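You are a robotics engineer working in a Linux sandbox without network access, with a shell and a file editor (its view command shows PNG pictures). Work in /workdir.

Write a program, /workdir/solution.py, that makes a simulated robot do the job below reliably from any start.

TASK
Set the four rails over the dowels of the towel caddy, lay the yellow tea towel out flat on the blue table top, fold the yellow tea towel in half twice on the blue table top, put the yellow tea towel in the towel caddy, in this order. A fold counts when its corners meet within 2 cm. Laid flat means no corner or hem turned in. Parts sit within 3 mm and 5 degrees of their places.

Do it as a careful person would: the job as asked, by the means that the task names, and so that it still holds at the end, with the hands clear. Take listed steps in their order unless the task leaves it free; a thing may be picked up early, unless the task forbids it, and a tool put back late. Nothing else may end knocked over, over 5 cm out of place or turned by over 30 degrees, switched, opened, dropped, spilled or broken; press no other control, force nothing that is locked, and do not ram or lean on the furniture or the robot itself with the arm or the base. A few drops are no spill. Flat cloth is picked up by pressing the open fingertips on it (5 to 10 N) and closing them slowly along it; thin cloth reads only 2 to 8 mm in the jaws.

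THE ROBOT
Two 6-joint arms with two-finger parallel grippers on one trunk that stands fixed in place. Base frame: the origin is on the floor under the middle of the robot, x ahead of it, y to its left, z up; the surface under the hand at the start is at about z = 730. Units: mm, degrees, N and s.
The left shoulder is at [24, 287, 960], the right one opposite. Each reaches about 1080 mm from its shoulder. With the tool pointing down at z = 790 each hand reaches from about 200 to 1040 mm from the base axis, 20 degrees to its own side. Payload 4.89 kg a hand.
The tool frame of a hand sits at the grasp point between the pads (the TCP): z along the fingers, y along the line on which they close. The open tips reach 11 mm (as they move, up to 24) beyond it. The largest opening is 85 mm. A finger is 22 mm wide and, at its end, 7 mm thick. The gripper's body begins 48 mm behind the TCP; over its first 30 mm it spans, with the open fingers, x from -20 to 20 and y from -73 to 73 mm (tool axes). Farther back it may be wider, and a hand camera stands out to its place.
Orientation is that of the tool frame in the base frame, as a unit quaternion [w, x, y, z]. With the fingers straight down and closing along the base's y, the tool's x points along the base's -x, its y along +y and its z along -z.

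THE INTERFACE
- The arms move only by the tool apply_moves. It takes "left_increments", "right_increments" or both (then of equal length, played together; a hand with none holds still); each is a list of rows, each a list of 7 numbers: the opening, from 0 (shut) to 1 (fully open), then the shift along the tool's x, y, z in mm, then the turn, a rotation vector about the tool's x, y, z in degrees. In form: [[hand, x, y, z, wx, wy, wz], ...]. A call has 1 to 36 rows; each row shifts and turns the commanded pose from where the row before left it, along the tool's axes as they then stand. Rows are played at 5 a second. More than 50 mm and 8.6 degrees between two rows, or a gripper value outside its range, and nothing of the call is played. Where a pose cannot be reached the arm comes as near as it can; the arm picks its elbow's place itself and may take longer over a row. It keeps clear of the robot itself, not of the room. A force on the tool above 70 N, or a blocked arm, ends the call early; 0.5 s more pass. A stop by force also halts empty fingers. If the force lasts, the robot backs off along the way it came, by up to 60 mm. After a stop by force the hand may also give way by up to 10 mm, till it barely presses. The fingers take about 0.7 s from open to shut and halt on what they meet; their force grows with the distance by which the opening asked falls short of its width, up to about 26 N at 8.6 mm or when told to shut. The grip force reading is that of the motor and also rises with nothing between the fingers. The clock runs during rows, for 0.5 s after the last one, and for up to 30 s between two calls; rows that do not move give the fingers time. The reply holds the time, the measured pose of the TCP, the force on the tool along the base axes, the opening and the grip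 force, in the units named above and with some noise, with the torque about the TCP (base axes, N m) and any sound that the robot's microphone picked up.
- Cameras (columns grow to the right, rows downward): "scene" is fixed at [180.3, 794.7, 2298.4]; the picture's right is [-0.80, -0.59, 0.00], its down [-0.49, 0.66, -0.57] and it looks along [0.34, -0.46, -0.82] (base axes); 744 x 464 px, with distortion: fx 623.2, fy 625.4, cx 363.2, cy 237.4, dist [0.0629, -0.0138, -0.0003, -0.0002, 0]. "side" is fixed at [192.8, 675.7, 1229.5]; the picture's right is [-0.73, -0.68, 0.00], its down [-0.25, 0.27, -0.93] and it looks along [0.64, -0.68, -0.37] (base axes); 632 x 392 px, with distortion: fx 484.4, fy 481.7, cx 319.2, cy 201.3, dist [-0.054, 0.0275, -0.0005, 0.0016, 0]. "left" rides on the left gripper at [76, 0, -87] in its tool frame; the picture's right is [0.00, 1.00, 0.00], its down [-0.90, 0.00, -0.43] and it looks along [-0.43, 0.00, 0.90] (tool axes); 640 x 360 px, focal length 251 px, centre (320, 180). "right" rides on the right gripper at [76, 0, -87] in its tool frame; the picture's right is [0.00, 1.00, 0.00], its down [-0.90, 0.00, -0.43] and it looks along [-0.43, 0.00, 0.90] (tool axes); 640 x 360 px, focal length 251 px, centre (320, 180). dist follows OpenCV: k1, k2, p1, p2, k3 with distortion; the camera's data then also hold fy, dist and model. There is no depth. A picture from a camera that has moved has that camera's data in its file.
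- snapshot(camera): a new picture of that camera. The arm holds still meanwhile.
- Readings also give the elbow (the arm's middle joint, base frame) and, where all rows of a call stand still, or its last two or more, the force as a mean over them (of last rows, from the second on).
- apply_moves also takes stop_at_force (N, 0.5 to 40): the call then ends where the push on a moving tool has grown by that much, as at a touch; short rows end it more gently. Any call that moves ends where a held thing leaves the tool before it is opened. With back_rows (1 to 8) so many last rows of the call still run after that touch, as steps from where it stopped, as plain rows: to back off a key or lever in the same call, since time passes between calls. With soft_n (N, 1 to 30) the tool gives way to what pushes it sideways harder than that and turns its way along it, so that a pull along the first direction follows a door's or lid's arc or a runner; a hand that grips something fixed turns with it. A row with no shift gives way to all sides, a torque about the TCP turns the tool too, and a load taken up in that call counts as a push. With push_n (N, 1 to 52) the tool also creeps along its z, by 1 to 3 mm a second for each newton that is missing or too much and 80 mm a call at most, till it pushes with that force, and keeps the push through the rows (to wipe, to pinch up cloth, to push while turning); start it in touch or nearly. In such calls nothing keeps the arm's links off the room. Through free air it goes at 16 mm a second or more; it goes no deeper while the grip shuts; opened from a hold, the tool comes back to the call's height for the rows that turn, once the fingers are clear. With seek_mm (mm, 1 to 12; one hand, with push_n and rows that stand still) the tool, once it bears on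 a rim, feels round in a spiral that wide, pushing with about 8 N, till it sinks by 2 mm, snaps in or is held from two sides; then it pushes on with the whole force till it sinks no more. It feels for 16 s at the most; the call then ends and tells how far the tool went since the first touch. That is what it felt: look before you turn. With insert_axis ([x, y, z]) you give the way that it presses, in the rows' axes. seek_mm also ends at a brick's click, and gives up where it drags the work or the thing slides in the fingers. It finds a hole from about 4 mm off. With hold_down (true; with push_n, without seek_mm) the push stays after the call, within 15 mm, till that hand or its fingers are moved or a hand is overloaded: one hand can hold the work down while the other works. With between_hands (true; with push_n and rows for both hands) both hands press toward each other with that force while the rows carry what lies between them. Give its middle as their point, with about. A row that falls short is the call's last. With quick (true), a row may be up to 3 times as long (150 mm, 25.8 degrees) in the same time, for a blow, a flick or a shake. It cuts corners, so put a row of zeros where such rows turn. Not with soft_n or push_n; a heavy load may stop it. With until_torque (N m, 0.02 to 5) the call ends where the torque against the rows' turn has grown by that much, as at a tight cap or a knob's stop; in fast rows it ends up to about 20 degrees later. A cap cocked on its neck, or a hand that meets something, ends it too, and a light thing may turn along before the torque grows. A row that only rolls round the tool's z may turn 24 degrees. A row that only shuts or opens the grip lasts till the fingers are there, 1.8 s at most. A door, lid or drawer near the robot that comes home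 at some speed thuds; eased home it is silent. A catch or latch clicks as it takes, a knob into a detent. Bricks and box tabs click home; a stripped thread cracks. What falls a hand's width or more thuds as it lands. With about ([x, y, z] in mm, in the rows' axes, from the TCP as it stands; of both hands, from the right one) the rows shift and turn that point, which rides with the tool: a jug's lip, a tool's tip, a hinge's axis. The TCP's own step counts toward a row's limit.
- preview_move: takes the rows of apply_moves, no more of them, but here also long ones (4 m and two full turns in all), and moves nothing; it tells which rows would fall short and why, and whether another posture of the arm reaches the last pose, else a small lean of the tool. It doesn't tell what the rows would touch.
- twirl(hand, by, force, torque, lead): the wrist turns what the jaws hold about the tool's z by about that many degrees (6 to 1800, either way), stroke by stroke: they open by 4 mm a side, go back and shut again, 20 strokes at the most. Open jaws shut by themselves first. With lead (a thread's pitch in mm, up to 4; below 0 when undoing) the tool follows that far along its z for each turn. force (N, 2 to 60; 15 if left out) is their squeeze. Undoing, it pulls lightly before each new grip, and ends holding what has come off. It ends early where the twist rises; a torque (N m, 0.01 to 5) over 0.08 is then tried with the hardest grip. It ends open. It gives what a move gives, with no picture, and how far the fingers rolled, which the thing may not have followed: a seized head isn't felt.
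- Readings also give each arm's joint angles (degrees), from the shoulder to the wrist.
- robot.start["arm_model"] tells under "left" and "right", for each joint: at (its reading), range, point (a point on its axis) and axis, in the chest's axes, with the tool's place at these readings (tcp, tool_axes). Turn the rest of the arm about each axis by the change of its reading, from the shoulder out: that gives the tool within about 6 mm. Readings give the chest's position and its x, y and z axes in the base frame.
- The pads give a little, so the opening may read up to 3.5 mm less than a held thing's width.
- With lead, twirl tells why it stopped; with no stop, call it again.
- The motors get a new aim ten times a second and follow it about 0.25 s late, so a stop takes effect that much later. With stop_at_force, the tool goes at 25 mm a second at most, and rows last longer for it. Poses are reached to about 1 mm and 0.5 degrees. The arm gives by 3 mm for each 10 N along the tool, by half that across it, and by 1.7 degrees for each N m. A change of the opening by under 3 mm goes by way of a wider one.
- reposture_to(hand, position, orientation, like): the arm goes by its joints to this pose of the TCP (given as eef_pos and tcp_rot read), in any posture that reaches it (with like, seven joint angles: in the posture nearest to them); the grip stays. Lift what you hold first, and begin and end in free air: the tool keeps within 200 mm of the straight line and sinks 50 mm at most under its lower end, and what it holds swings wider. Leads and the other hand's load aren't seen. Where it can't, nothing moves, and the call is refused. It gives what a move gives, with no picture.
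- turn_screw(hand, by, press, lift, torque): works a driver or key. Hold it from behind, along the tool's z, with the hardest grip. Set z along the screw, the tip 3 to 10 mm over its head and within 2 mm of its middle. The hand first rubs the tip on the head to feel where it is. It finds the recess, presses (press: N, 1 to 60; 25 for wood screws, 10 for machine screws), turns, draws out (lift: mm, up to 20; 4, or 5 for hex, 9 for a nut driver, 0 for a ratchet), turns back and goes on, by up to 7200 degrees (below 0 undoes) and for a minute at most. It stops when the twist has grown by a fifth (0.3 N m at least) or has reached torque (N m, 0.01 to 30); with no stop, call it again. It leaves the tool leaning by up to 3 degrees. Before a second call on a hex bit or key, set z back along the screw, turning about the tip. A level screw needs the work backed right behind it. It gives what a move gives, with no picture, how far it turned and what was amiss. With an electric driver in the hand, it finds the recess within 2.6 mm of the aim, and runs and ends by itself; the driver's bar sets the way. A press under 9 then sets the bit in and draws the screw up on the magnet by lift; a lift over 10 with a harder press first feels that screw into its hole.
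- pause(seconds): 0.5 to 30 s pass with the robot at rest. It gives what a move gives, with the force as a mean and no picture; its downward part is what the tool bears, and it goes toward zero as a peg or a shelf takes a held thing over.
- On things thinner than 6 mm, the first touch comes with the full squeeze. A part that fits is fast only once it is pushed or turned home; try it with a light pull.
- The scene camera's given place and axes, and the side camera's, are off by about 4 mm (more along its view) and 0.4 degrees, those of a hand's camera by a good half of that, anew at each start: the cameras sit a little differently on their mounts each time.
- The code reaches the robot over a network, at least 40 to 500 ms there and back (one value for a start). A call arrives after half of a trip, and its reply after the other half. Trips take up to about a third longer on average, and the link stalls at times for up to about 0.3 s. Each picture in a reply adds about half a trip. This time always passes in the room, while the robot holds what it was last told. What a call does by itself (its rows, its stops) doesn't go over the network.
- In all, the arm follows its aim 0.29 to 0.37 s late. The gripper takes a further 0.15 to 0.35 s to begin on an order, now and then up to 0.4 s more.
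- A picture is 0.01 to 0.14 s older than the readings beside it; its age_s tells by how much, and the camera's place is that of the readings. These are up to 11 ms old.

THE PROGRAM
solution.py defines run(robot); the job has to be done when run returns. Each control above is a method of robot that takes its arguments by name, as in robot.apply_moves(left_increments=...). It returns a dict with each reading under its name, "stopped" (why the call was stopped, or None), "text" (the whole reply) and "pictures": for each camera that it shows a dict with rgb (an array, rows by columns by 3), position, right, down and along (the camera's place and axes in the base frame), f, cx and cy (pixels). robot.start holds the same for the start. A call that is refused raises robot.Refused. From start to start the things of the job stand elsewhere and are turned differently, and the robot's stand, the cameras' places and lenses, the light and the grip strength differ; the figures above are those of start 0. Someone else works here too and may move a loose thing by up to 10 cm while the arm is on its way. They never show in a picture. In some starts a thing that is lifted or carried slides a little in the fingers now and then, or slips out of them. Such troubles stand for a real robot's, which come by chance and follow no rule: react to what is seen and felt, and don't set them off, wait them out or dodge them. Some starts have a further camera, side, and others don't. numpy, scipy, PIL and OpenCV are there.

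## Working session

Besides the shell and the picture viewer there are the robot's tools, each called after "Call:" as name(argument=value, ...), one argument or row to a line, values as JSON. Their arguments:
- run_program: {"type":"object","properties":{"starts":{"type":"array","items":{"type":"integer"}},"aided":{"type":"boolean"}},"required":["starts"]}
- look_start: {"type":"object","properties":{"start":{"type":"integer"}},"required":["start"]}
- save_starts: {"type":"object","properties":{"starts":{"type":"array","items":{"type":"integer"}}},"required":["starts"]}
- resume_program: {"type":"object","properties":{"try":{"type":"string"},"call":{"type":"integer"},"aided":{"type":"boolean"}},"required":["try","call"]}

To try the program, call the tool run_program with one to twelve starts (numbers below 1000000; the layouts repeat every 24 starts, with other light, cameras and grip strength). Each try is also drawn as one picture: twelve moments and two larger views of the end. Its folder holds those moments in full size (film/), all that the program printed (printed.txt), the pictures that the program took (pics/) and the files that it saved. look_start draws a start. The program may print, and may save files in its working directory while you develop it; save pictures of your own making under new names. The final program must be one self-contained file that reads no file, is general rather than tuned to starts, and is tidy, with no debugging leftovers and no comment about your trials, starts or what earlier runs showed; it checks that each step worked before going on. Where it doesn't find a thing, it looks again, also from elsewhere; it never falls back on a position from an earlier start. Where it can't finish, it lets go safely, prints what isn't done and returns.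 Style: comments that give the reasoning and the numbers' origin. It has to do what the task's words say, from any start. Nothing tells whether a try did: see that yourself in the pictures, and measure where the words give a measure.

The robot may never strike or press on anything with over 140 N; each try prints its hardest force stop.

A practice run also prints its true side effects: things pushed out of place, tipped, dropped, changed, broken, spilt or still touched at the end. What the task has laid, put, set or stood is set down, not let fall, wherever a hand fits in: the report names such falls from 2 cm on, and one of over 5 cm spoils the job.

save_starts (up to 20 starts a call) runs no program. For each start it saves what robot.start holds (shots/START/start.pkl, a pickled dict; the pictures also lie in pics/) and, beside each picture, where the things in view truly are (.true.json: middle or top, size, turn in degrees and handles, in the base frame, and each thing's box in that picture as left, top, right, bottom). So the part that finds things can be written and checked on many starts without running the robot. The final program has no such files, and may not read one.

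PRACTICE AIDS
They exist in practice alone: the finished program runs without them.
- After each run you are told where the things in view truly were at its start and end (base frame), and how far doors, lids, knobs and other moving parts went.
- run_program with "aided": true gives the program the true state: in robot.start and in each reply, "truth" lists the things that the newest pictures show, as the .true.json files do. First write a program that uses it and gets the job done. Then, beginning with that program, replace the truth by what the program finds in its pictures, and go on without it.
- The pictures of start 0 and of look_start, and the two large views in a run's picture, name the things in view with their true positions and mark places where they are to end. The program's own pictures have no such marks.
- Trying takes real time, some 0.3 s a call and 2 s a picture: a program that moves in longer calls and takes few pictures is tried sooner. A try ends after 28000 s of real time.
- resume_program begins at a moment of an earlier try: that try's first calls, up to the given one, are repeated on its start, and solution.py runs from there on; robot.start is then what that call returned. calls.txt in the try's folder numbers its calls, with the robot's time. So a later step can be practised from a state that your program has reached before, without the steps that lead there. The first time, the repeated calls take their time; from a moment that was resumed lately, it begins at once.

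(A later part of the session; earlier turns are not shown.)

```bash
cd /workdir; cat dev/p3_rails.py
```

```text
# ---------------------------------------------------------------- looking around

def slot(caddy, side):
    """A rail's place on a side of the board (0 far, 1 left, 2 near, 3 right)."""
    middle = caddy[:2] + direction(caddy[2] + 90 * side) * (BOARD[side % 2] - RAIL_THICK) / 2
    return Rail(middle, caddy[2] + (0 if side % 2 else 90), BOARD_TOP + RAIL_HEIGHT)


def sits_in(rail, place):
    """Beside even one of its dowels, a rail is 6 mm and 5 degrees out of place."""
    return np.linalg.norm(rail.middle - place.middle) < 4.5 and abs(wrap(rail.yaw - place.yaw, 180)) < 3


def handy_yaw(xy, yaw):
    """Of a rail's two headings, the one for the right hand: across the table it can only tip away from its shoulder."""
    return yaw + 180 if xy[1] > -400 and yaw < -45 else yaw


class Station:
    """The arms together with what has been learnt about their cameras and about the caddy."""

    # Offset from the caddy, height and heading of the views that calibrate each camera.
    LOOKS = {"left": [((0, 0), 450, 0), ((0, 0), 370, -90), ((-70, 50), 240, 0), ((0, 20), 400, 70), ((0, 150), 400, 0)],
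             "right": [((0, 0), 450, 0), ((0, 0), 370, -90), ((-70, 0), 230, 0), ((0, 0), 370, 90), ((0, 0), 420, 160),
                       ((0, -150), 400, 0)]}

    def __init__(self, robot):
        self.robot = robot
        self.arms = Arms(robot)
        self.mount = {h: np.zeros(6) for h in HANDS}
        self.table_colour = {h: None for h in HANDS}
        self.caddy = None              # x, y, yaw of the board
        self.railed = set()            # the sides that have their rail

    def view(self, hand):
        reply = self.robot.snapshot(camera=hand)
        self.arms.now.update(reply)
        view = View(reply["pictures"][hand], self.mount[hand], self.table_colour[hand], self.arms.width(hand))
        self.table_colour[hand] = view.table_colour
        return view

    def look(self, hand, xy, height, yaw=0.0, tilt=0.0):
        """A view from `height` over the table, with xy in the middle of the part that the fingers leave free."""
        # With the tool pointing down, that middle is 11.3 degrees ahead of the vertical.
        R = facing(yaw, tilt)
        p = at(xy - direction(yaw) * height * np.tan(np.radians(11.3 + tilt)), TABLE + height) - R @ CAMERA
        self.arms.go(hand, p, self.arms.lean(hand, p, R), FULL_OPENING, rest=1 + (tilt > 0))
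        return self.view(hand)

    def park(self, hand):
        self.arms.rise(hand, TABLE + 200)
        self.arms.go(hand, [560, 430 if hand == "left" else -430, TABLE + 330], DOWN)

    def caddy_by_rails(self, view):
        """The caddy's pose that explains the holes of most set rails, or None."""
        last = self.caddy
        rails = find_rails(view, BOARD_TOP + RAIL_HEIGHT, last[:2] - 280, last[:2] + 280)

        def poses(near, mm, degrees):
            """The poses close to this one that would put a set rail where one is seen."""
            for side, rail in itertools.product(self.railed, rails):
                yaw = near[2] + wrap(rail.yaw - slot(near, side).yaw, 180)
                xy = rail.middle - slot(np.array([0, 0, yaw]), side).middle
                if np.linalg.norm(xy - near[:2]) < mm and abs(yaw - near[2]) < degrees:
                    yield np.r_[xy, yaw]

        groups = [list(poses(pose, 6, 3)) for pose in poses(last, 140, 40)]
        best = max(groups, key=lambda group: len(group) - np.linalg.norm(group[0] - last) / 200, default=[])
        # One rail of several could as well be a loose one, unless it is just where it was.
        enough = best and (len(best) >= min(len(self.railed), 2) or np.linalg.norm(best[0] - last) < 3)
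        return np.median(best, axis=0) if enough else None

    def caddy_in(self, view, covered):
        """The caddy's pose in this view, or None. Rails hide the `covered` sides, so the set ones' holes stand in."""
        if self.railed:
            guess = self.caddy_by_rails(view)
            NOTE("byrails", guess)
            if guess is None or len(covered) == 4:
                return guess
        else:
            guess, contrast = spot_patch(view, view.warm(), BOARD, BOARD_TOP)
            if contrast < 0.4:
                return None
        bare = copy.copy(view)
        bare.clear = view.clear.copy()
        # A loose rail on the board must not be taken for an edge either.
        loose = [] if self.railed else find_rails(view, BOARD_TOP + RAIL_HEIGHT, guess[:2] - 220, guess[:2] + 220)
        for rail in loose + [slot(guess, side) for side in covered]:
            bare.hide_rail(*rail)
        for searches in [(4, 3)] if self.railed else [(14, 5, 3), (34, 10, 3)]:
            pose, _, support, share = fit_board([bare], guess, self.mount["right"], searches=searches)
            NOTE("fit", guess.round(1), pose.round(2), support, round(share, 2))
            both_ways = self.railed or min(support[::2].sum(), support[1::2].sum()) >= 40
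            if both_ways and support.sum() >= 30 and share > 0.55:
                return pose
        return None

    def sight_caddy(self, covered):
        """Look where the caddy was, and then all over the table; returns its pose and the view."""
        nearby = (((0, 0), 500), ((70, -30), 540), ((-60, 30), 480), ((110, 0), 380))
        known = [] if self.caddy is None else [(self.caddy[:2] + offset, height) for offset, height in nearby]
        for xy, height in known + [((790, -150), 520), ((790, 50), 580), ((830, -350), 580)]:
            view = self.look("right", np.array(xy), height)
            pose = self.caddy_in(view, covered)
            if pose is not None:
                return pose, view
        raise Trouble("the towel caddy is not to be seen")

    def find_caddy(self):
        pose, view = self.sight_caddy(self.railed)
        # One picture is less exact than the calibration, so only a clear shift counts.
        if self.caddy is None or np.abs((pose - self.caddy) * [1, 1, 2.5]).max() > 1.5:
            self.caddy = pose
        return view

    def calibrate(self, hand):
        """Correct a camera's mount: the bare board must come out the same from every side and height."""
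        for _ in range(3):
            self.park("left")
            self.find_caddy()
            if hand == "left":
                self.park("right")
            views = [self.look(hand, self.caddy[:2] + offset, height, yaw) for offset, height, yaw in self.LOOKS[hand]]
            pose, mount, support, share = fit_board(views, self.caddy, self.mount[hand], free_mount=True)
            NOTE("CAL", hand, pose.round(2), mount.round(2), support, round(share, 2))
            if support.min() >= 50 and share >= 0.85:
                self.caddy, self.mount[hand] = pose, mount
                return
        print("The %s camera's views of the caddy disagree; its given place is used as it is." % hand)


# ---------------------------------------------------------------- the rails

RAIL_OPENING = 28.0                    # leaves 6 mm a side and still fits between rails 16 mm apart
RAIL_CLEAR = BOARD_TOP + 2 * RAIL_HEIGHT + 8       # a carried rail's top, to pass 8 mm over the set ones


class Rails:
    """Sets the four rails with the right hand, which has both the rails and the caddy in reach."""

    def __init__(self, station):
        self.station, self.arms = station, station.arms
        self.shifts = itertools.cycle((0, -35, 35))        # a fallen rail is tried at another spot each time

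    def run(self):
        station = self.station
        for _ in range(16):
            side = next(s for s in (0, 2, 1, 3) if s not in station.railed)
            try:
                rail = self.next_rail()
                if rail is not None and not sits_in(rail, slot(station.caddy, side)):
                    self.set_rail(rail, side)
                if rail is not None:
                    self.check_seat(side)
                    station.railed.add(side)
            except Trouble as trouble:
                print("rails:", str(trouble)[:90], N[0])
                self.free_hands()
            if len(station.railed) == 4:
                return
        raise Trouble("only %d of the four rails are set" % len(station.railed))

    def on_board(self, xy, margin=0.0):
        caddy = self.station.caddy
        return (np.abs((xy - caddy[:2]) @ rotation2(caddy[2])) < BOARD / 2 + margin).all()

    def loose_rails(self, view, least=0.045):
        """The rails that stand on the table or on the board, other than those that are set."""
        caddy = self.station.caddy
        rails = [r for r in find_rails(view, TABLE + RAIL_HEIGHT, (560, -820), (1040, caddy[1] + 300), least)
                 if r.middle[0] < 960 and not self.on_board(r.middle, 12)]
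        for r in find_rails(view, BOARD_TOP + RAIL_HEIGHT, caddy[:2] - 200, caddy[:2] + 200, least):
            if self.on_board(r.middle) and all(np.linalg.norm(r.middle - slot(caddy, s).middle) > 15 for s in self.station.railed):
                rails.append(r)
        return [r._replace(yaw=handy_yaw(r.middle, r.yaw)) for r in rails]

    def next_rail(self):
        """A standing rail, measured from close above. One that has fallen or leans is stood up first, giving None."""
        station = self.station
        wanted = 4 - len(station.railed)
        views, standing = [], []
        for offset in (None, (-30, -280), (90, -380), (-60, -420), (50, -30)):
            views.append(station.find_caddy() if offset is None else station.look("right", station.caddy[:2] + offset, 420))
            standing += [r for r in self.loose_rails(views[-1]) if all(np.linalg.norm(r.middle - s.middle) > 15 for s in standing)]
            if len(standing) >= wanted:
                break
        NOTE("standing", len(standing), "views", len(views))
        # What stands on the board is in the way of every other rail. After it comes the nearest, so none is carried over another.
        standing.sort(key=lambda r: (r.top < BOARD_TOP + RAIL_HEIGHT, abs(r.middle[1] - station.caddy[1])))
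        rail = self.close_look(standing[0]) if standing else None
        if rail is not None and (len(standing) >= wanted or self.on_board(rail.middle)):
            return rail
        upright = (standing if rail else standing[1:]) + [slot(station.caddy, s) for s in station.railed]
        fallen = self.fallen_rail(views, upright)
        if fallen is not None:
            return self.stand_up(fallen)
        if not standing:
            raise Trouble("no loose rail is to be seen")
        return rail or standing[0]

    def close_look(self, rough):
        """A hole may show only faintly in the hand's shadow; knowing where the rail should be makes up for that."""
        for aside, height in ((0, 310), (60, 330), (-60, 360)):
            view = self.station.look("right", rough.middle + aside * across(direction(rough.yaw)), height, rough.yaw)
            for rail in self.loose_rails(view, least=0.028):
                if np.linalg.norm(rail.middle - rough.middle) < 15 and abs(wrap(rail.yaw - rough.yaw, 180)) < 6:
                    return rail
        NOTE("UNCONFIRMED", rough)
        return None

    def tilt_for(self, *rails):
        return self.arms.tilt_for([("right", at(r.middle, r.top), r.yaw) for r in rails], most=30)

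    def pick(self, rail, tilt):
        """Grip a standing rail by its middle; returns the height of the TCP over the rail's top."""
        arms, R = self.arms, facing(rail.yaw, tilt)
        along = direction(rail.yaw)
        arms.follow({"right": [(at(rail.middle, rail.top + 70), R, RAIL_OPENING), (at(rail.middle, rail.top + 32),)]})
        arms.trim("right", at(rail.middle, rail.top + 32), R, within=1.0)
        if held_hole(self.station.view("right"), rail.middle - along * HOLE_PITCH / 2, along, rail.top) is None:
            raise Trouble("the rail is no longer where it was seen")
        # The pads then cover two thirds of the rail's height; a tipped hand stays higher for its camera's sake.
        if arms.go("right", at(rail.middle, rail.top - 4 + tilt / 4), step=8, stop_at_force=6):
            raise Trouble("the fingers met something beside the rail")
        arms.go("right", opening=0)
        if abs(arms.width("right") - RAIL_THICK) > 3:
            raise Trouble("the fingers did not close on a rail")
        return arms.pose("right")[0][2] - rail.top

    def in_hand(self, over):
        """Where the held rail's middle and top are, from the TCP; it may have slid since it was gripped."""
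        view = self.station.view("right")
        if self.arms.width("right") < RAIL_THICK / 2:
            raise Slipped("the rail has left the fingers")
        p, R = self.arms.pose("right")
        along = unit(-R[:2, 0])
        top = held_top(view, p[:2], along, p[2] - over)
        NOTE("slide", round(top - (p[2] - over), 1))
        top = top if abs(top - (p[2] - over)) > 2 else p[2] - over
        hole = held_hole(view, p[:2] - along * HOLE_PITCH / 2, along, top)
        if hole is None:
            raise Trouble("the rail has slid too far in the fingers")
        return along * ((hole - p[:2]) @ along + HOLE_PITCH / 2), p[2] - top

    def set_rail(self, rail, side):
        arms, caddy = self.arms, self.station.caddy
        place = slot(caddy, side)
        tilt = self.tilt_for(rail, place)
        over = self.pick(rail, tilt)
        R = facing(place.yaw, tilt)
        # The rail turns over the middle of the board and comes to its dowels low and from inside,
        # away from the leaflet and from the table's edge.
        inside = place.middle + 45 * unit(caddy[:2] - place.middle)
        way = [rail.middle, caddy[:2], inside] if side % 2 == 0 else [rail.middle, inside]
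        arms.follow({"right": [(at(xy, RAIL_CLEAR + over), R if k else None) for k, xy in enumerate(way)]}, step=24)
        for seek in (4, 7):
            offset, over = self.in_hand(over)
            xy, seat = place.middle - offset, place.top + over
            hover = seat + DOWEL_LENGTH + 6
            arms.follow({"right": [(at(inside, hover),), (at(xy, hover),)]}, step=16)
            arms.trim("right", at(xy, hover), R)
            arms.go("right", at(xy, seat - 3), step=4, stop_at_force=4)
            NOTE("side", side, "tilt", tilt, "off", offset.round(1), "contact", (arms.pose("right")[0] - at(xy, seat)).round(1))
            if arms.pose("right")[0][2] > seat + 4:
                arms.press("right", 15, seek_mm=seek)
                NOTE("  seek", (arms.pose("right")[0] - at(xy, seat)).round(1))
            z = arms.pose("right")[0][2]
            # A rail that has slid down in the fingers meanwhile is home with the hand still higher up.
            if abs(z - seat) < 6 or abs(z - place.top - self.in_hand(over)[1]) < 6:
                break
            clear = max(z + DOWEL_LENGTH + 6, hover)
            arms.follow({"right": [(at(arms.aim["right"][0], clear),), (at(inside, clear), R)]}, step=12)
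        else:
            raise Trouble("the rail did not find its dowels")
        arms.press("right", 20, rows=5)
        arms.go("right", arms.aim["right"][0] + 3 * UP, opening=RAIL_OPENING)
        arms.rise("right", place.top + 70)

    def check_seat(self, side):
        """The rail must be where the board's edges and the other rails put its dowels, for the caddy may have been dragged."""
        station = self.station
        caddy, view = station.sight_caddy(station.railed | {side})
        place = slot(caddy, side)
        for closer in (None, (25, 330), (80, 400)):
            if closer:
                view = station.look("right", place.middle + closer[0] * unit(caddy[:2] - place.middle), closer[1], place.yaw)
            for rail in find_rails(view, place.top, place.middle - 130, place.middle + 130):
                NOTE("  seat", side, closer, (rail.middle - place.middle).round(1), round(wrap(rail.yaw - place.yaw, 180), 1))
                if sits_in(rail, place):
                    return
        raise Trouble("the rail is not seen in its place")

    def put_on_board(self, hand, xy, opening):
        """Put a held rail down on the board, which is flat, free and far from the table's edges."""
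        arms, caddy = self.arms, self.station.caddy
        tilt = np.degrees(np.arcsin(-arms.aim[hand][1][2, 0]))
        arms.rise(hand, RAIL_CLEAR + 5, step=24)
        arms.go(hand, at(xy, RAIL_CLEAR + 5), facing(caddy[2], tilt), step=24)
        arms.go(hand, at(xy, BOARD_TOP + 10), step=6, stop_at_force=4)
        arms.go(hand, arms.aim[hand][0] + UP, opening=opening)
        arms.rise(hand, RAIL_CLEAR + 40)

    def free_hands(self):
        """After trouble: set down what is still held, and get clear."""
        arms = self.arms
        for hand in HANDS:
            with contextlib.suppress(Trouble):
                if arms.opening[hand] == 0 and arms.width(hand) > RAIL_THICK / 2:
                    spot = self.station.caddy[:2] + [-10, 45 if hand == "left" else 0]
                    self.put_on_board(hand, spot, arms.width(hand) + 12)
            arms.get_clear(hand, RAIL_CLEAR + 60)
        self.station.park("left")

    def fallen_rail(self, views, upright):
        """(x, y, yaw) of the brown bar that is none of the upright rails, or None."""
        caddy = self.station.caddy
        board = np.median(views[0].read(views[0].paleness(), caddy[:2] + grid((-100, -90), (101, 91), 5.0), BOARD_TOP))

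        def bar(view, low, high, cell):
            for rail in upright:
                view.hide_rail(*rail, margin=12)                    # its shadow looks just as brown
            return spot_patch(view, view.brown(board), (RAIL_LENGTH, RAIL_HEIGHT), TABLE + RAIL_THICK + 6, low, high, cell)

        bars = [bar(view, (600, -760), (950, caddy[1] + 200), 4.0) for view in views]
        NOTE("bars", *[np.r_[b[0], round(b[1], 2)] for b in bars])
        for rough, _ in sorted(bars, key=lambda b: -b[1])[:3]:
            view = self.station.look("right", rough[:2], 380, rough[2])
            pose, contrast = bar(view, rough[:2] - 30, rough[:2] + 30, 2.0)
            NOTE("fallen", rough, pose, round(contrast, 2))
            if contrast > 0.35:
                return pose
        return None

    def pick_lying(self, pose, shift, tilt=0):
        """Grip a fallen rail across its width, `shift` from its middle."""
        arms = self.arms
        grip, R = pose[:2] + shift * direction(pose[2]), facing(pose[2], tilt)
        arms.follow({"right": [(at(grip, TABLE + 130), R, 60), (at(grip, TABLE + 85),)]})
        arms.go("right", at(grip, TABLE + 10), step=6, stop_at_force=4)
        if arms.pose("right")[0][2] > TABLE + 60:                   # shutting here could lift a set rail off
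            raise Trouble("the fingers met something beside the fallen rail")
        arms.go("right", arms.aim["right"][0] + 5 * UP)
        arms.go("right", opening=0)
        NOTE("lying", arms.pose("right")[0], arms.width("right"))
        if not RAIL_THICK - 3 < arms.width("right") < RAIL_HEIGHT + 6:
            arms.go("right", opening=60)
            raise Trouble("the fallen rail was not caught")

    def stand_up(self, pose):
        """Bring a fallen rail to the middle of the board, where it lies flat, and roll it upright there."""
        arms, caddy = self.arms, self.station.caddy
        if np.abs((pose - caddy) * [1, 1, 2]).max() > 45:
            pose = np.r_[pose[:2], handy_yaw(pose[:2], pose[2])]
            self.pick_lying(pose, next(self.shifts), self.tilt_for(Rail(pose[:2], pose[2], TABLE + 30)))
            return self.put_on_board("right", caddy[:2], arms.width("right") + 14)
        self.pick_lying(pose, 45)
        if arms.width("right") < RAIL_HEIGHT - 5:
            return self.put_on_board("right", caddy[:2] + [45, 0], RAIL_OPENING)
        # Each hand gives half of the quarter roll by leaning toward the other. The rail's middle lies
        # 17 mm beyond the giving TCP; the taking hand grips 4 mm below the face that is to be the top.
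        middle = at(caddy[:2] + [-15, 45], RAIL_CLEAR)
        ahead = np.array([1.0, 0.0, 0.0])
        giving, taking = turn(ahead, 45) @ DOWN, turn(ahead, -45) @ DOWN
        give = middle + 45 * ahead - 17 * giving[:, 2]
        take = middle - 40 * ahead - 16 * taking[:, 2]
        arms.follow({"left": [(take - 200 * taking[:, 2], taking, 40)]})
        arms.rise("right", RAIL_CLEAR, step=24)
        arms.follow({"right": [(give, giving)]}, step=24)
        arms.go("left", take - 45 * taking[:, 2])
        arms.go("left", take, step=8, stop_at_force=6)
        arms.go("left", opening=0)
        NOTE("handover", arms.width("left"), arms.force("left"), arms.pose("left")[0] - take, arms.pose("right")[0] - give)
        if abs(arms.width("left") - RAIL_THICK) > 4:
            arms.follow({"left": [(None, None, 40), (take - 200 * taking[:, 2],)]})
            raise Trouble("the left hand missed the rail")
        arms.go("right", opening=60)
        arms.go("right", give - 200 * giving[:, 2])
        self.put_on_board("left", middle[:2] - 40 * ahead[:2], RAIL_OPENING)
        self.station.park("left")
```

```bash
cd /workdir; cat dev/p4_outline.py; cat dev/p6_fold.py; cat dev/p7_job.py; cat /tmp/sd2.py
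```

```text
# ---------------------------------------------------------------- seeing the towel

Corner = collections.namedtuple("Corner", "tip inward")


def largest_part(mask, weight=None):
    labels, count = ndimage.label(mask)
    sizes = ndimage.sum(mask if weight is None else weight, labels, np.arange(1, count + 1))
    return labels == 1 + np.argmax(sizes) if count else mask


def within(mask, radius):
    return ndimage.distance_transform_edt(~mask) <= radius if mask.any() else mask


class Top:
    """The free part of the blue table top, left of the caddy, as seen from above."""

    CELL = 2.0

    def __init__(self, view, middle, right):
        self.low = np.array([middle[0] - 400, right])
        plan = grid(self.low, middle + [340, 520], self.CELL)
        redness, yellowness = view.read(view.redness, plan, TABLE), view.read(view.yellowness, plan, TABLE)
        # Against the blue in this very view, the grey floor is warmer by 0.35, and by 0.2 in its glare.
        warmth, seen = redness + yellowness, view.sees(plan, TABLE)
        warmth -= np.median(np.r_[warmth[seen & (warmth < 0.2)], 0])
        blue = largest_part(ndimage.binary_opening((warmth < 0.17) & seen, iterations=3))
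        if blue.mean() < 0.15:
            raise Trouble("the blue table top is not to be seen")
        self.right = right
        # Where the towel covers the edge, the blue begins later; the edge is where most of it begins at once.
        begins = plan[blue & (blue.cumsum(0) == 1) & np.roll(seen, 4, axis=0)][:, 0]
        begins = begins[begins < plan[blue][:, 0].min() + 30]
        if len(begins) < 40:
            raise Trouble("the table's edge is not to be seen")
        together = np.abs(begins - begins[:, None]) < 3
        self.near = begins[together[together.sum(1).argmax()]].mean() - self.CELL / 2
        self.left = np.percentile(np.where(blue, plan[..., 1], -np.inf).max(1)[blue.any(1)], 70)
        inside = (plan[..., 0] > self.near + 3) & (plan[..., 1] < self.left - 6)
        # Only the back of the top is shared with other things, such as the leaflet.
        self.free = inside & ndimage.binary_fill_holes(within(yellowness > 0.5, 8) | blue | (plan[..., 0] < self.near + 360))
        self.free &= ~within(inside & ~self.free, 2)

    def covers(self, xy):
        return ndimage.map_coordinates(self.free, np.moveaxis((xy - self.low) / self.CELL, -1, 0), order=0)

    def towel_in(self, view, distance):
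        """Which pixels show the towel, when it is about this far from the camera."""
        pixels = grid((0, 0), view.clear.shape, 1.0)[..., ::-1]
        on_blue = self.covers(view.ground(pixels, TABLE))
        # Before the blue top, what is warm and bright and lies beside the yellow is one of the white stripes.
        # Elsewhere only the yellow itself tells the towel from paper and floor, and its lack of red from wood.
        pure = (view.yellowness > 0.58) & (view.yellowness - view.redness > 0.27)
        yellow = np.where(on_blue, view.yellowness > 0.46, pure) & (view.redness > 0.1) & (view.clear > 0)
        yellow = ndimage.binary_opening(yellow, iterations=2) | (yellow & ndimage.binary_erosion(on_blue, iterations=4))
        stripe = 14 * view.f / distance
        beside, bright = within(yellow, 1.8 * stripe), view.light + view.redness
        # In a shadow, bright means brighter than the shaded top around it.
        bare = (on_blue & ~beside) * view.clear
        bright -= np.minimum(cv2.GaussianBlur(bright * bare, (0, 0), 2 * stripe) / (cv2.GaussianBlur(bare, (0, 0), 2 * stripe) + 0.02), 0)
        white = on_blue & beside & (view.yellowness + view.redness > 0.25) & (bright > np.where(view.yellowness > 0.45, 0, 0.2))
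        bridged = ~within(~within(yellow, stripe), stripe)
        mask = (bridged | white) & (view.clear > 0)
        # Where a stripe crosses a narrow tip, the parts on either side still belong together.
        return ndimage.binary_fill_holes(mask & largest_part(within(mask, stripe), yellow))


def hanging_corners(view, mask, under, bite):
    """Where to grip the lowest corner of a towel that hangs `under` this xy, or None.

    One view gives only the ray; the point is where that ray passes the line the towel hangs on. Two corners
    may hang equally low, so further choices follow, which favour the one side and the other more and more.
    """
    rays = view.ray(np.argwhere(mask)[:, ::-1])
    ahead = under - view.position[:2]
    points = view.position + rays * (ahead @ ahead / (rays[:, :2] @ ahead))[:, None]
    points = points[np.linalg.norm(points[:, :2] - under, axis=1) < 160]
    if len(points) < 100:
        return None
    grips = []
    for bias in (0, 0.5, -0.5, 1.1, -1.1):
        tip = points[np.argmin(points[:, 2] + bias * points[:, :2] @ across(unit(ahead)))]
        near = points[np.linalg.norm(points - tip, axis=1) < 1.5 * bite]
        grips.append(tip + bite * unit(near.mean(0) - tip + UP))
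    return grips


def stripe_slant(view, xy, radius):
    """Near 1 if the stripes around xy run from near left to far right, near -1 if they run the other way."""
    plan = grid(xy - radius, xy + radius, 1.5)
    stripes = view.read(view.yellowness, plan, TABLE + 6)
    cloth = ndimage.binary_erosion(view.sees(plan, TABLE + 6) & (view.read(view.redness, plan, TABLE + 6) > 0.15), iterations=4)
    dx, dy = (ndimage.gaussian_filter(stripes, 2.0, order=o)[cloth] for o in ((1, 0), (0, 1)))
    return 2 * dx @ dy / (dx @ dx + dy @ dy + 1e-9)


def crossing(starts, points):
    """The point nearest to the rays from `starts` through `points`, and by how much they miss it."""
    flatten = [np.eye(3) - np.outer(unit(p - s), unit(p - s)) for s, p in zip(starts, points)]
    point = np.linalg.solve(sum(flatten), sum(F @ s for F, s in zip(flatten, starts)))
    return point, max(np.linalg.norm(F @ (point - s)) for F, s in zip(flatten, starts))


class Outline:
    """The lying towel as one view shows it, drawn on the plane at height z."""

    CELL = 1.5

    def __init__(self, view, top, z=TABLE + 3):
        self.plan = plan = grid((top.near - 90, top.right - 300), (top.near + 560, top.left + 200), self.CELL)
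        mask = top.towel_in(view, 1.1 * (view.position[2] - z))
        self.mask = largest_part(view.read(mask, plan, z) > 0.5)
        self.points = plan[self.mask]
        self.area = len(self.points) * self.CELL ** 2
        if self.area < 0.02 * TOWEL.prod():
            raise Trouble("the towel is not to be seen")
        self.whole = not (within(self.mask, 3) & ~view.sees(plan, z)).any()
        self.rim = plan[self.mask & ~ndimage.binary_erosion(self.mask)]

    def corner(self, outward):
        """The tip that stands out farthest this way, and the way in from it."""
        tip = self.rim[np.argmax(self.rim @ outward)]
        near = self.points[np.linalg.norm(self.points - tip, axis=1) < 55]
        return Corner(tip, unit(near.mean(0) - tip))

    def box(self):
        """Middle, heading of the longer side, and (length, width) of the smallest rectangle around it."""
        middle, size, angle = cv2.minAreaRect(self.rim.astype(np.float32))
        return np.array(middle), angle + (90 if size[1] > size[0] else 0), np.sort(size)[::-1]

    def axes(self):
        """The directions of that rectangle's sides that point most nearly ahead and to the left."""
        ahead = direction(wrap(self.box()[1], 90))
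        return ahead, across(ahead)

    def side(self, outward):
        """The two ends, left first, of the side that faces the robot (-1) or away from it (1)."""
        ahead, left = self.axes()
        return np.array([self.corner(s * left + 1.5 * outward * ahead).tip for s in (1, -1)])

    def hems(self):
        """The lengths of the far, near, left and right side, from tip to tip."""
        far, near = self.side(1), self.side(-1)
        return np.linalg.norm([far[0] - far[1], near[0] - near[1], *(far - near)], axis=1)

    def stray(self, *points):
        """How far the line through these points strays from the rim."""
        line = np.vstack([np.linspace(a, b, 60) for a, b in zip(points, points[1:])])
        return spatial.cKDTree(self.rim).query(line)[0].max()

    def slack(self):
        """How far the rectangle around the towel stands off from it; a turned-in corner or hem shows here."""
        corners = cv2.boxPoints(cv2.minAreaRect(self.rim.astype(np.float32)))
        return self.stray(*corners, corners[0])

    def bluntness(self):
        """How much the worst corner lacks of a right angle's tip, judged by the 70 mm of hem on either side."""
        ahead, left = self.axes()
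        lacks = []
        for a, b in itertools.product((ahead, -ahead), (left, -left)):
            out = self.rim @ np.array([a, b]).T
            tip = out[np.argmax(out.sum(1))]
            lacks.append((out[(out > tip - 70).all(1)].max(0) - tip).sum() / np.sqrt(2))
        return max(lacks)


# ---------------------------------------------------------------- folding and putting away

STRIP = TOWEL / [1, 2]
PACKET = TOWEL / 2


class Folder:
    """Folds the flat towel, long hem to long hem and then end to end, and lays it in the caddy."""

    def __init__(self, cloth):
        self.cloth, self.station = cloth, cloth.station

    def fold(self, flat):
        """Both folds; returns the outline of the packet."""
        self.attempt(self.first_fold, flat, TOWEL)
        strip = self.measure(STRIP)
        for _ in range(3):
            if abs(wrap(strip.box()[1], 180)) > 12:
                self.swing_strip(strip)
                strip = self.measure(STRIP)
        self.attempt(self.second_fold, strip, STRIP)
        return self.measure(PACKET)

    def put_away(self, packet):
        self.swing_packet(packet)
        self.station.park("left")
        self.station.find_caddy()
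        self.cloth.measure_top()
        self.attempt(self.stow, self.measure(PACKET), PACKET)
        self.station.park("left")
        caddy = self.station.caddy
        stowed = Outline(self.station.look("right", caddy[:2], 470), self.cloth.top, BOARD_TOP + 8)
        beyond = (np.abs((stowed.rim - caddy[:2]) @ rotation2(caddy[2])) - BOARD / 2 + RAIL_THICK).max()
        SHOW(self.station.view("right"), stowed); REP(stowed); NOTE("STOWED", round(beyond, 1))
        if beyond > 8 or stowed.area < 0.65 * PACKET.prod():
            raise Trouble("the towel does not lie folded inside the caddy")

    def attempt(self, step, outline, size):
        """A missed grip leaves the towel as it was, so the step is tried again after a new look."""
        for _ in range(3):
            try:
                NOTE("STEP", step.__name__)
                return step(outline)
            except Missed as missed:
                print("folding:", missed); NOTE("MISSED", missed)
                self.cloth.recover()
                outline = self.measure(size)
        raise Trouble("the towel cannot be gripped")

    def measure(self, size):
        """The towel's outline, if it has this size; corners that miss each other make it larger."""
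        self.station.park("right")
        outline = self.cloth.survey()
        if np.abs(outline.box()[2] - size).max() > 19:
            raise Trouble("the towel's corners do not meet")
        return outline

    def first_fold(self, flat):
        """Hung from the middles of its short hems, the towel falls into two equal halves."""
        cloth = self.cloth
        far, near = flat.side(1), flat.side(-1)
        middles = (far + near) / 2
        left = unit(middles[0] - middles[1])
        grip = {h: m - 14 * SIDE[h] * left for h, m in zip(HANDS, middles)}
        for h in HANDS:
            cloth.pinch(h, grip[h], heading(-left), opening=52)
        span, (x, y) = np.linalg.norm(grip["left"] - grip["right"]) - 4, middles.mean(0)
        R = {h: pitched(h, 0, splay=0) for h in HANDS}
        cloth.abreast(y, span, R, (x - cloth.near, 40), (x - cloth.near, 185))
        # Any slack in the crease would be laid down as a pleat.
        span = cloth.stretch(span + 30) - 2
        cloth.iron(cloth.lane, span, R, STRIP[1], STRIP[1] + 12)
        cloth.let_go(*HANDS, away=(30, 0), opening=20)

    def swing_strip(self, strip):
        """Turn the strip by a quarter, so that one end can be taken at the table's edge."""
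        cloth = self.cloth
        middle, angle, _ = strip.box()
        angle = wrap(angle - 45, 180) + 45
        goal = np.array([cloth.near + 260, cloth.middle])
        # The fingertips turn with the cloth, or they would twist it. It gets away from the edge early.
        cloth.draw(**{h: [(middle + np.sin(k * np.pi / 2) * (goal - middle) + arm * direction((1 - k) * angle), -k * angle)
                          for k in np.linspace(0, 1, 7)] for h, arm in (("left", 90), ("right", -160))})

    def second_fold(self, strip):
        """Take the near end and carry it over to the far one."""
        cloth = self.cloth
        y, span = cloth.take_near_side(strip, layers=2, overhang=29)
        cloth.lift_near_side(y, span, (-50, 130, 35), (-70, 225, 20), (30, 240, 0))
        ends = cloth.outline(self.station.view("left")).side(1)
        left = unit(ends[0] - ends[1])
        ahead = -across(left)
        NOTE("far", ends.round().tolist()); TRUTH("arc2")
        R = {h: turn(UP, heading(ahead)) @ pitched(h, 0) for h in HANDS}

        def toward(corner, *way, **options):
            # Blur puts a rim 3 mm too far out and a tip 3 mm too far in, so the grip is nearer the rim than planned.
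            goal = {"left": corner - (INSET - 6) * left, "right": corner - (INSET - 6 + span) * left}
            # A hand that must lean forward to reach has one finger lower, and stays higher by as much.
            # The crease on the right lies thicker than the hems on the left.
            more = {h: 15 * abs(cloth.reach(h, goal[h], 0, R[h])[1][2, 1]) + 2 * (h == "right") for h in HANDS}
            cloth.carry(**{h: [(goal[h] - short * ahead, z + more[h], R[h]) for short, z in way] for h in HANDS}, rest=1, **options)

        toward(ends[0], (140, 170), (85, 85), step=20)
        # The lower half may have been drawn along on the way, so its corner is found once more.
        corner = cloth.outline(self.station.view("left")).corner(ahead + 0.6 * left).tip
        NOTE("far", corner.round()); TRUTH("arc2")
        toward(corner if np.linalg.norm(corner - ends[0]) < 60 else ends[0], (41, 14), step=10, stop_at_force=15)
        cloth.let_go(*HANDS, away=60 * ahead, opening=19, wider=22)

    def swing_packet(self, packet):
        """Turn the packet's open end to the table's edge: held there, none of its four layers can shift."""
        cloth = self.cloth
        middle, angle, _ = packet.box()
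        by = 180 - wrap(angle, 180)
        turning = np.array([cloth.near + 165, cloth.middle])
        cloth.draw(opening=FULL_OPENING, left=[(middle, -90), (turning, -80), (turning, by - 90), (turning - [15, 40], by - 90)])

    def stow(self, packet):
        """Draw the packet into the caddy over its near rail."""
        cloth, caddy = self.cloth, self.station.caddy
        y, span = cloth.take_near_side(packet, layers=4, overhang=28)
        cloth.lift_near_side(y, span, (60, 300, 0))
        along = direction(caddy[2])

        def over_caddy(*way, **options):
            cloth.carry(**{h: [(caddy[:2] + x * along + SIDE[h] * span / 2 * across(along), z, turn(UP, caddy[2]) @ pitched(h, 0)) for x, z in way]
                           for h in HANDS}, **options)

        over_caddy((-140, 300), (-180, 300), (-180, 240), (-110, 205), (20, 105), step=20)
        over_caddy((84, 28), step=5, stop_at_force=15)
        TRUTH("down", "left")
        cloth.let_go(*HANDS, away=28 * along, opening=20)


# ---------------------------------------------------------------- the job

STEPS = ("setting the four rails", "laying the towel out flat", "folding it twice", "putting it in the caddy")


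class Job:
    def __init__(self, robot):
        self.station = Station(robot)
        self.rails = Rails(self.station)
        self.cloth = None
        self.open_steps = STEPS

    def work(self):
        for hand in HANDS:
            self.station.calibrate(hand)
        self.rails.run()
        self.open_steps = STEPS[1:]
        NOTE("RAILS", self.station.arms.now["time"])
        self.work_towel()
        self.open_steps = STEPS[:1]
        for side in range(4):
            self.rails.check_seat(side)

    def work_towel(self):
        """A fold that has gone wrong cannot be mended, so the towel is then spread and folded anew."""
        holder = None
        for _ in range(5):
            if holder is None:
                with contextlib.suppress(Trouble):                  # the towel may be lying over the caddy
                    self.station.find_caddy()
                self.cloth = Cloth(self.station)
            flat = Spreader(self.cloth).run(holder)
            NOTE("FLAT", self.station.arms.now["time"])
            folder = Folder(self.cloth)
            try:
                self.open_steps = STEPS[2:]
                packet = folder.fold(flat)
                self.open_steps = STEPS[3:]
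                return folder.put_away(packet)
            except Trouble as trouble:
                print("folding:", trouble); NOTE("TROUBLE", str(trouble)[:110])
                holder = self.cloth.recover()
                self.open_steps = STEPS[1:]
        raise Trouble("the folds do not come out right")

    def run(self):
        try:
            self.work()
            print("The rails are set, and the towel lies folded in the caddy."); NOTE("DONE", self.station.arms.now["time"])
        except Trouble as trouble:
            print("Not done: %s (%s)." % (", ".join(self.open_steps), trouble)); NOTE("GAVE UP", trouble)
            with contextlib.suppress(Trouble):
                self.cloth.put_down() if self.cloth else self.rails.free_hands()
        for hand in HANDS:
            with contextlib.suppress(Trouble):
                self.station.park(hand)


def run(robot):
    Job(robot).run()
exec(open('/workdir/dev/off.py').read())
def top_layer(view, middle, outward, z):
    plan = middle + grid((-118, -78), (150, 79), 1.0) @ np.array([outward, across(outward)])
    yellow = view.read(view.yellowness - view.redness, plan, z)
    stripes = view.read(view.yellowness, plan, z)
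    depths=[]
    for band in (np.s_[8:32], np.s_[-32:-8]):
        y = ndimage.gaussian_filter1d(yellow[:, band].mean(1), 1)
        end = np.flatnonzero(y > 0.62 * np.percentile(y, 65))[-1]
        depths.append(110 - np.argmin(ndimage.gaussian_filter1d(stripes[:, band].mean(1), 4)[end - 110:end - 50]))
    along, sideways = (ndimage.gaussian_filter(stripes, 2.5, order=o)[15:225] for o in ((1, 0), (0, 1)))
    cross = np.clip(sideways ** 2 - 0.25 * along ** 2, 0, None)
    return depths, round(float(ndimage.uniform_filter(cross, 40).max() / (along ** 2).mean()),2)
def tru(l):
    try: return np.array(json.loads(re.search(r'\[\[.*\]\]',l)[0]),float)
    except Exception: return None
def box(l):
    m=re.search(r'box \[ *(-?[\d.]+) +(-?[\d.]+) *\] (-?[\d.]+) \[ *([\d.]+) +([\d.]+)',l); return np.array([float(m[1]),float(m[2])]),float(m[3]),float(m[4])
gap=lambda C: -1 if C is None else round(max(np.linalg.norm(a-b) for a in C for b in C))
cl=lambda l:int(l[1:l.index(']')])
for d in sorted(sum([glob.glob('/workdir/runs/%s_*'%a) for a in sys.argv[1:]],[])):
    r=Run(d); L=r.notes
    for i,l in enumerate(L):
        if 'STOWED' not in l: continue
        j=max(k for k in range(i) if 'STEP stow' in L[k]); k=max(k for k in range(j) if 'STEP second' in L[k]); k=next(q for q in range(k,j) if 'SEEN' in L[q])
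        m,a,l0=box(L[k]); s0=top_layer(r.view(cl(L[k])),m,direction(wrap(a,180)),TABLE+6)
        m2,a2,l2=box(L[i-2]); s2=top_layer(r.view(cl(L[i-2])),m2,direction(wrap(a2,180)),BOARD_TOP+8)
        C=tru(L[i-1])
        print(d[14:17],d[23:],'gap',gap(tru(L[k+1])),gap(C),'dx',None if C is None else int(np.ptp(C[:,0])),'|',*s0[0][::-1],s0[1],int(l0),'|',*s2[0],s2[1],int(l2))
```

```bash
cd /workdir; sed -n 1,250p dev/p5_towel.py
```

```text
# ---------------------------------------------------------------- handling the towel

TIPS = 24.0                            # the shut fingertips end this far beyond the TCP
BITE = 22.0                            # a hanging corner is gripped this far in from its tip
INSET = 18.0                           # a hem is gripped this far from its ends: half a finger, and a margin
LAYER = 0.7                            # the least that a further layer of cloth adds to what the shut jaws read
THINNEST = 0.85                        # shut on nothing, the jaws read less than this
SIDE = {"left": 1, "right": -1}


def pitched(hand, degrees, splay=18.0):
    """Closing along x with the fingers swung forward and the wrist outward.

    Both cameras are on the left of their hands; on the right, the right one would meet the caddy.
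    """
    return turn([0, 1, 0], -degrees) @ facing(-90, SIDE[hand] * splay)


class Cloth:
    """Looking at the towel, gripping it and drawing it along. Places are those of the fingertips."""

    def __init__(self, station):
        self.station, self.arms = station, station.arms
        self.measure_top()

    def measure_top(self):
        self.station.park("right")
        caddy = self.station.caddy
        right = caddy[1] + np.abs(rotation2(caddy[2])[1]) @ BOARD / 2
        self.top = self.see_top(np.array([caddy[0], right + 320]), right)
        self.near, self.right, self.left = self.top.near, self.top.right, self.top.left
        # The towel is spread 40 mm from the caddy: room for a finger, and still in the right hand's reach.
        self.lane = min(self.right + 40 + TOWEL[0] / 2, (self.right + self.left) / 2)
        # Once it is narrower, it is worked on where both hands reach alike.
        self.middle = max(self.right + 185, 180)
        NOTE("top", round(self.near), round(self.right), round(self.left))

    def see_top(self, middle, right):
        for nearer in (25, 75, 125):
            with contextlib.suppress(Trouble):
                return Top(self.station.look("left", middle - [nearer, 0], 600), middle, right)
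        raise Trouble("the blue table top and its edge are not to be seen")

    def outline(self, view):
        o = Outline(view, self.top)
        SHOW(view, o)
        return o

    def survey(self):
        """The whole towel as the left hand sees it, or else as much of it as can be seen."""
        middle = np.array([self.near + 182, self.lane])
        seen = []
        for offset, height, yaw in (((0, 0), 600, 0), ((-60, 0), 600, 0), ((70, 0), 600, 0), ((0, -280), 600, 0), ((0, 120), 600, -90)):
            view = self.station.look("left", middle + offset, height, yaw)
            with contextlib.suppress(Trouble):
                seen.append(self.outline(view))
                if seen[-1].area > 0.06 * TOWEL.prod() and seen[-1].whole:
                    REP(seen[-1])
                    return seen[-1]
        if not seen:
            raise Trouble("the towel is not to be seen")
        REP(max(seen, key=lambda outline: outline.area))
        return max(seen, key=lambda outline: outline.area)

    def reach(self, hand, xy, height, R, axis=None):
        """The waypoint that puts the fingertips `height` over the table at xy, leaning R if it must."""
        tips = at(xy, TABLE + height)
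        R = self.arms.lean(hand, tips - TIPS * R[:, 2], R, axis)
        return tips - TIPS * R[:, 2], R

    def tips(self, hand):
        p, R = self.arms.aim[hand]
        return p + TIPS * R[:, 2] - TABLE * UP

    def span(self):
        return np.linalg.norm(self.tips("left") - self.tips("right"))

    def holds(self, hand, layers=1):
        return self.arms.opening[hand] == 0 and self.arms.width(hand) > THINNEST + (layers - 1) * LAYER

    def carry(self, step=30, left=None, right=None, **options):
        """Move what the hands hold through waypoints (xy, height, orientation)."""
        routes = {h: [self.reach(h, *w) for w in route] for h, route in zip(HANDS, (left, right)) if route}
        stopped = self.arms.follow(routes, step=step, **options)
        # A stop just short of the goal is only the cloth bunching up under the fingers.
        if stopped and any(np.linalg.norm(self.arms.pose(h)[0] - routes[h][-1][0]) > 12 for h in routes):
            raise Trouble("the hands met something")
        if not all(self.holds(h) for h in routes):
            raise Slipped("the towel is not in the fingers")

    def abreast(self, y, span, R, *way, step=25):
        """Carry with the hands side by side through (distance behind the table's edge, height)."""
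        self.carry(**{h: [((self.near + x, y + SIDE[h] * span / 2), z, R[h]) for x, z in way] for h in HANDS}, step=step)

    def iron(self, y, span, R, hang, end, height=16, pull=0):
        """Lay down what hangs between the hands by drawing it up over the table's edge.

        Set down from above, a hem may be tucked under; the edge strokes it out instead. A level `pull`
        at the end makes the held hem lean forward, the way it is to fall.
        """
        rest = hang - pull
        self.abreast(y, span, R, (-28, hang + 15), (-28, rest - 85), (0.37 * rest, 0.5 * rest), (end - pull, height), (end, height), step=20)

    def stretch(self, span):
        """Part the hands until the cloth between them is taut; tells how far apart they got."""
        arms = self.arms
        shift = unit(self.tips("left") - self.tips("right")) * (span - self.span()) / 2
        arms.follow({h: [(arms.aim[h][0] + SIDE[h] * shift,)] for h in HANDS}, step=5, stop_at_force=2.5)
        NOTE("stretch", span, self.span().round(), arms.force("left"), arms.force("right"), [arms.width(h) for h in HANDS])
        if not all(self.holds(h) for h in HANDS):
            raise Slipped("the towel has been pulled out of the fingers")
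        return self.span()

    def pinch(self, hand, xy, yaw, opening=50.0):
        """Press the open fingertips on the cloth and shut them slowly along it."""
        arms = self.arms
        # Both fingers must touch, so the hand may lean about the closing line only.
        p, R = self.reach(hand, xy, 0, facing(yaw), axis=facing(yaw)[:, 1])
        # It turns where it reaches in any posture, which is up to 850 mm from its base.
        out = (p - arms.base[hand])[:2]
        easy = at(p[:2] - unit(out) * max(np.linalg.norm(out) - 850, 0), np.clip(arms.aim[hand][0][2], p[2] + 100, p[2] + 140))
        far_out = np.linalg.norm((arms.aim[hand][0] - arms.base[hand])[:2]) > 900
        arms.follow({hand: [(easy, None if far_out else R, opening), (easy, R)]})
        down = [float(v) for v in R.T @ -UP]
        for force in (7, 9):
            arms.go(hand, p + 45 * UP, R, opening)
            arms.go(hand, p - 20 * UP, step=6, stop_at_force=4)
            arms.follow({hand: [(None, None, opening * k / 3) for k in (3, 2, 1, 0)]}, push_n=force, insert_axis=down)
            with contextlib.suppress(Slipped):
                arms.go(hand, arms.aim[hand][0] + 12 * UP, R)
            NOTE("pinch", hand, np.round(xy), round(yaw), arms.width(hand))
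            if self.holds(hand):
                return
            arms.go(hand, opening=opening)
        raise Missed("the pinch took no cloth")

    def let_go(self, *hands, away=(0, 0), rise=3.0, opening=24.0, wider=0.0):
        """Open, and leave sideways first, so that a hem that stands between the fingers is stroked down.

        A long hem would jam between them and be dragged along. It gets room to fall if the jaws open
        `wider` on the first part of the way, where the rear finger no longer pushes the cloth back.
        """
        start = {h: self.tips(h) for h in hands}

        def to(hand, share, up):
            return self.reach(hand, start[hand][:2] + np.multiply(away, share), start[hand][2] + up, self.arms.aim[hand][1])

        self.arms.follow({h: [(None, None, opening), (*to(h, 0.22, rise), opening + wider)] for h in hands}, step=24, rest=int(wider > 0))
        self.arms.follow({h: [to(h, 1, rise), to(h, 1, 110)] for h in hands}, step=24)

    def draw(self, opening=0.0, **paths):
        """Press the fingertips lightly on the cloth and draw it along a path of (xy, yaw)."""
        arms = self.arms
        # A leaning hand must still push straight down, or it judders and loses the cloth. A call takes one
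        # such direction only, so both hands lean alike.
        tilt = arms.tilt_for([(h, at(xy, TABLE + TIPS), yaw) for h, path in paths.items() for xy, yaw in path], most=40)
        down = [float(v) for v in facing(0, tilt).T @ -UP]

        def route(hand, steps, height):
            return [self.reach(hand, xy, height, facing(yaw, tilt)) for xy, yaw in paths[hand][steps]]

        arms.follow({h: [(*route(h, np.s_[:1], 90)[0], opening)] + route(h, np.s_[:1], 30) for h in paths})
        for h in paths:
            arms.follow({h: route(h, np.s_[:1], -25)}, step=6, stop_at_force=3)
        arms.follow({h: route(h, np.s_[1:], self.tips(h)[2] - 0.5) for h in paths}, step=12, push_n=5, insert_axis=down)
        arms.follow({h: route(h, np.s_[-1:], 90) for h in paths})

    def draw_side(self, ends, inset, x):
        """Press `inset` from the side with these ends, and draw that side to x, square to the table."""
        middle, half = ends.mean(0), np.linalg.norm(ends[0] - ends[1]) / 2
        yaw = heading(ends[0] - ends[1]) - 90
        start = middle + inset * direction(yaw)
        if half > 150:
            self.draw(**{h: [(start + SIDE[h] * (half - 50) * direction(yaw + 90), 0), ((x + inset, self.lane + SIDE[h] * (half - 50)), 0)]
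                         for h in HANDS})
        else:
            self.draw(opening=FULL_OPENING, left=[(start, yaw), ((x + inset, max(middle[1], self.right + half + 50)), 0)])

    def at_edge(self, y, width):
        """Where the towel's left and right rim cross the table's edge."""
        points = self.outline(self.station.look("left", np.array([self.near + 30, y]), 260 + width / 3)).points
        bands = [points[np.abs(points[:, 0] - self.near - x) < 12, 1] for x in (20, 90)]
        if min(len(band) for band in bands) < 500 or abs(np.ptp(bands[0]) - width) > 45:
            raise Missed("the towel does not lie at the table's edge")
        # The part that hangs over is not seen well, so the rims are carried on from farther in.
        first, second = (np.percentile(band, (99.7, 0.3)) for band in bands)
        return dict(zip(HANDS, first + np.clip((first - second) / 2, -7, 7)))

    def take_near_side(self, outline, layers, overhang):
        """Draw the near side out over the table's edge and grip it there, one finger above and one below.

        Unlike a pinch from above this takes every layer and leaves no pleat. Returns the grips' middle and span.
        """
        arms = self.arms
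        near = outline.side(-1)
        self.draw_side(near, 60, self.near - overhang)
        ends = self.at_edge(self.lane if layers == 1 else near[:, 1].mean(), np.linalg.norm(near[0] - near[1]))
        NOTE("ends", {h: round(y) for h, y in ends.items()}); TRUTH("edge")

        def lower_tip(hand, back, height, opening):
            R = pitched(hand, 50)
            upward = R[:, 1] * np.sign(R[2, 1])
            beyond = TIPS - 13 * (opening / FULL_OPENING) ** 2
            return at((self.near - back, ends[hand] - SIDE[hand] * INSET), TABLE + height) - beyond * R[:, 2] + opening / 2 * upward, R, opening

        def move(*way, **options):
            return arms.follow({h: [lower_tip(h, *w) for w in way] for h in HANDS}, **options)

        # The overhang droops, so the lower finger comes up under it close to the edge. Should it catch
        # under the table top, it tries again a little farther out.
        move((45, 90, 74), (45, -44, 74), rest=1)
        for back in (6, 10, 14):
            move((back + 6, -44, 74), (back, -42, 74), step=16)
            if not move((back, -14, 74), (back + 1, 7, 74), step=5, stop_at_force=6):
                move(*[(back + 1, 7, opening) for opening in range(60, -1, -10)], rest=3)
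                break
        NOTE("overhang", layers, back, [arms.width(h) for h in HANDS], [arms.force(h) for h in HANDS])
        if not all(self.holds(h, layers) for h in HANDS):
            # The fingers turn down as they leave, or the wrists would come too near the trunk.
            arms.follow({h: [(None, None, max(arms.opening[h], 30))] + [(arms.aim[h][0] + [-30, 0, up], pitched(h, 28)) for up in (0, 130)]
                         for h in HANDS})
            self.draw_side(np.array([(self.near - overhang, ends[h]) for h in HANDS]), 60, self.near + 20)
            raise Missed("the fingers did not get all of the near side")
        return (ends["left"] + ends["right"]) / 2, ends["left"] - ends["right"] - 2 * INSET

    def lift_near_side(self, y, span, *way):
        """Go on from that grip through (distance behind the edge, height, pitch), the fingers turning down."""
        self.carry(**{h: [((self.near + x, y + SIDE[h] * span / 2), z, pitched(h, pitch)) for x, z, pitch in ((0, 30, 50), *way)]
                      for h in HANDS}, step=25)

    def recover(self, keep="right"):
        """After trouble: bring the towel over the table, and leave it in one hand at most, which is returned."""
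        arms = self.arms
        shut = [h for h in HANDS if arms.opening[h] == 0]
        lifted = any(self.tips(h)[2] > 45 or self.tips(h)[0] < self.near + 10 for h in shut)
        if lifted:
            for h in set(HANDS) - set(shut):
                self.back_off(h)
            with contextlib.suppress(Trouble):
                y = np.clip(np.mean([self.tips(h)[1] for h in shut]), self.lane - 100, self.lane)
                self.carry(**{h: [(self.tips(h)[:2], self.tips(h)[2] + 40, arms.aim[h][1]),
                                  ((self.near + 180, y + SIDE[h] * 130 * (len(shut) - 1)), 330, arms.aim[h][1])] for h in shut})
        holder = next((h for h in (keep, *HANDS) if lifted and self.holds(h)), None)
        for h in HANDS:
            if h != holder:
                self.back_off(h)
        return holder
```

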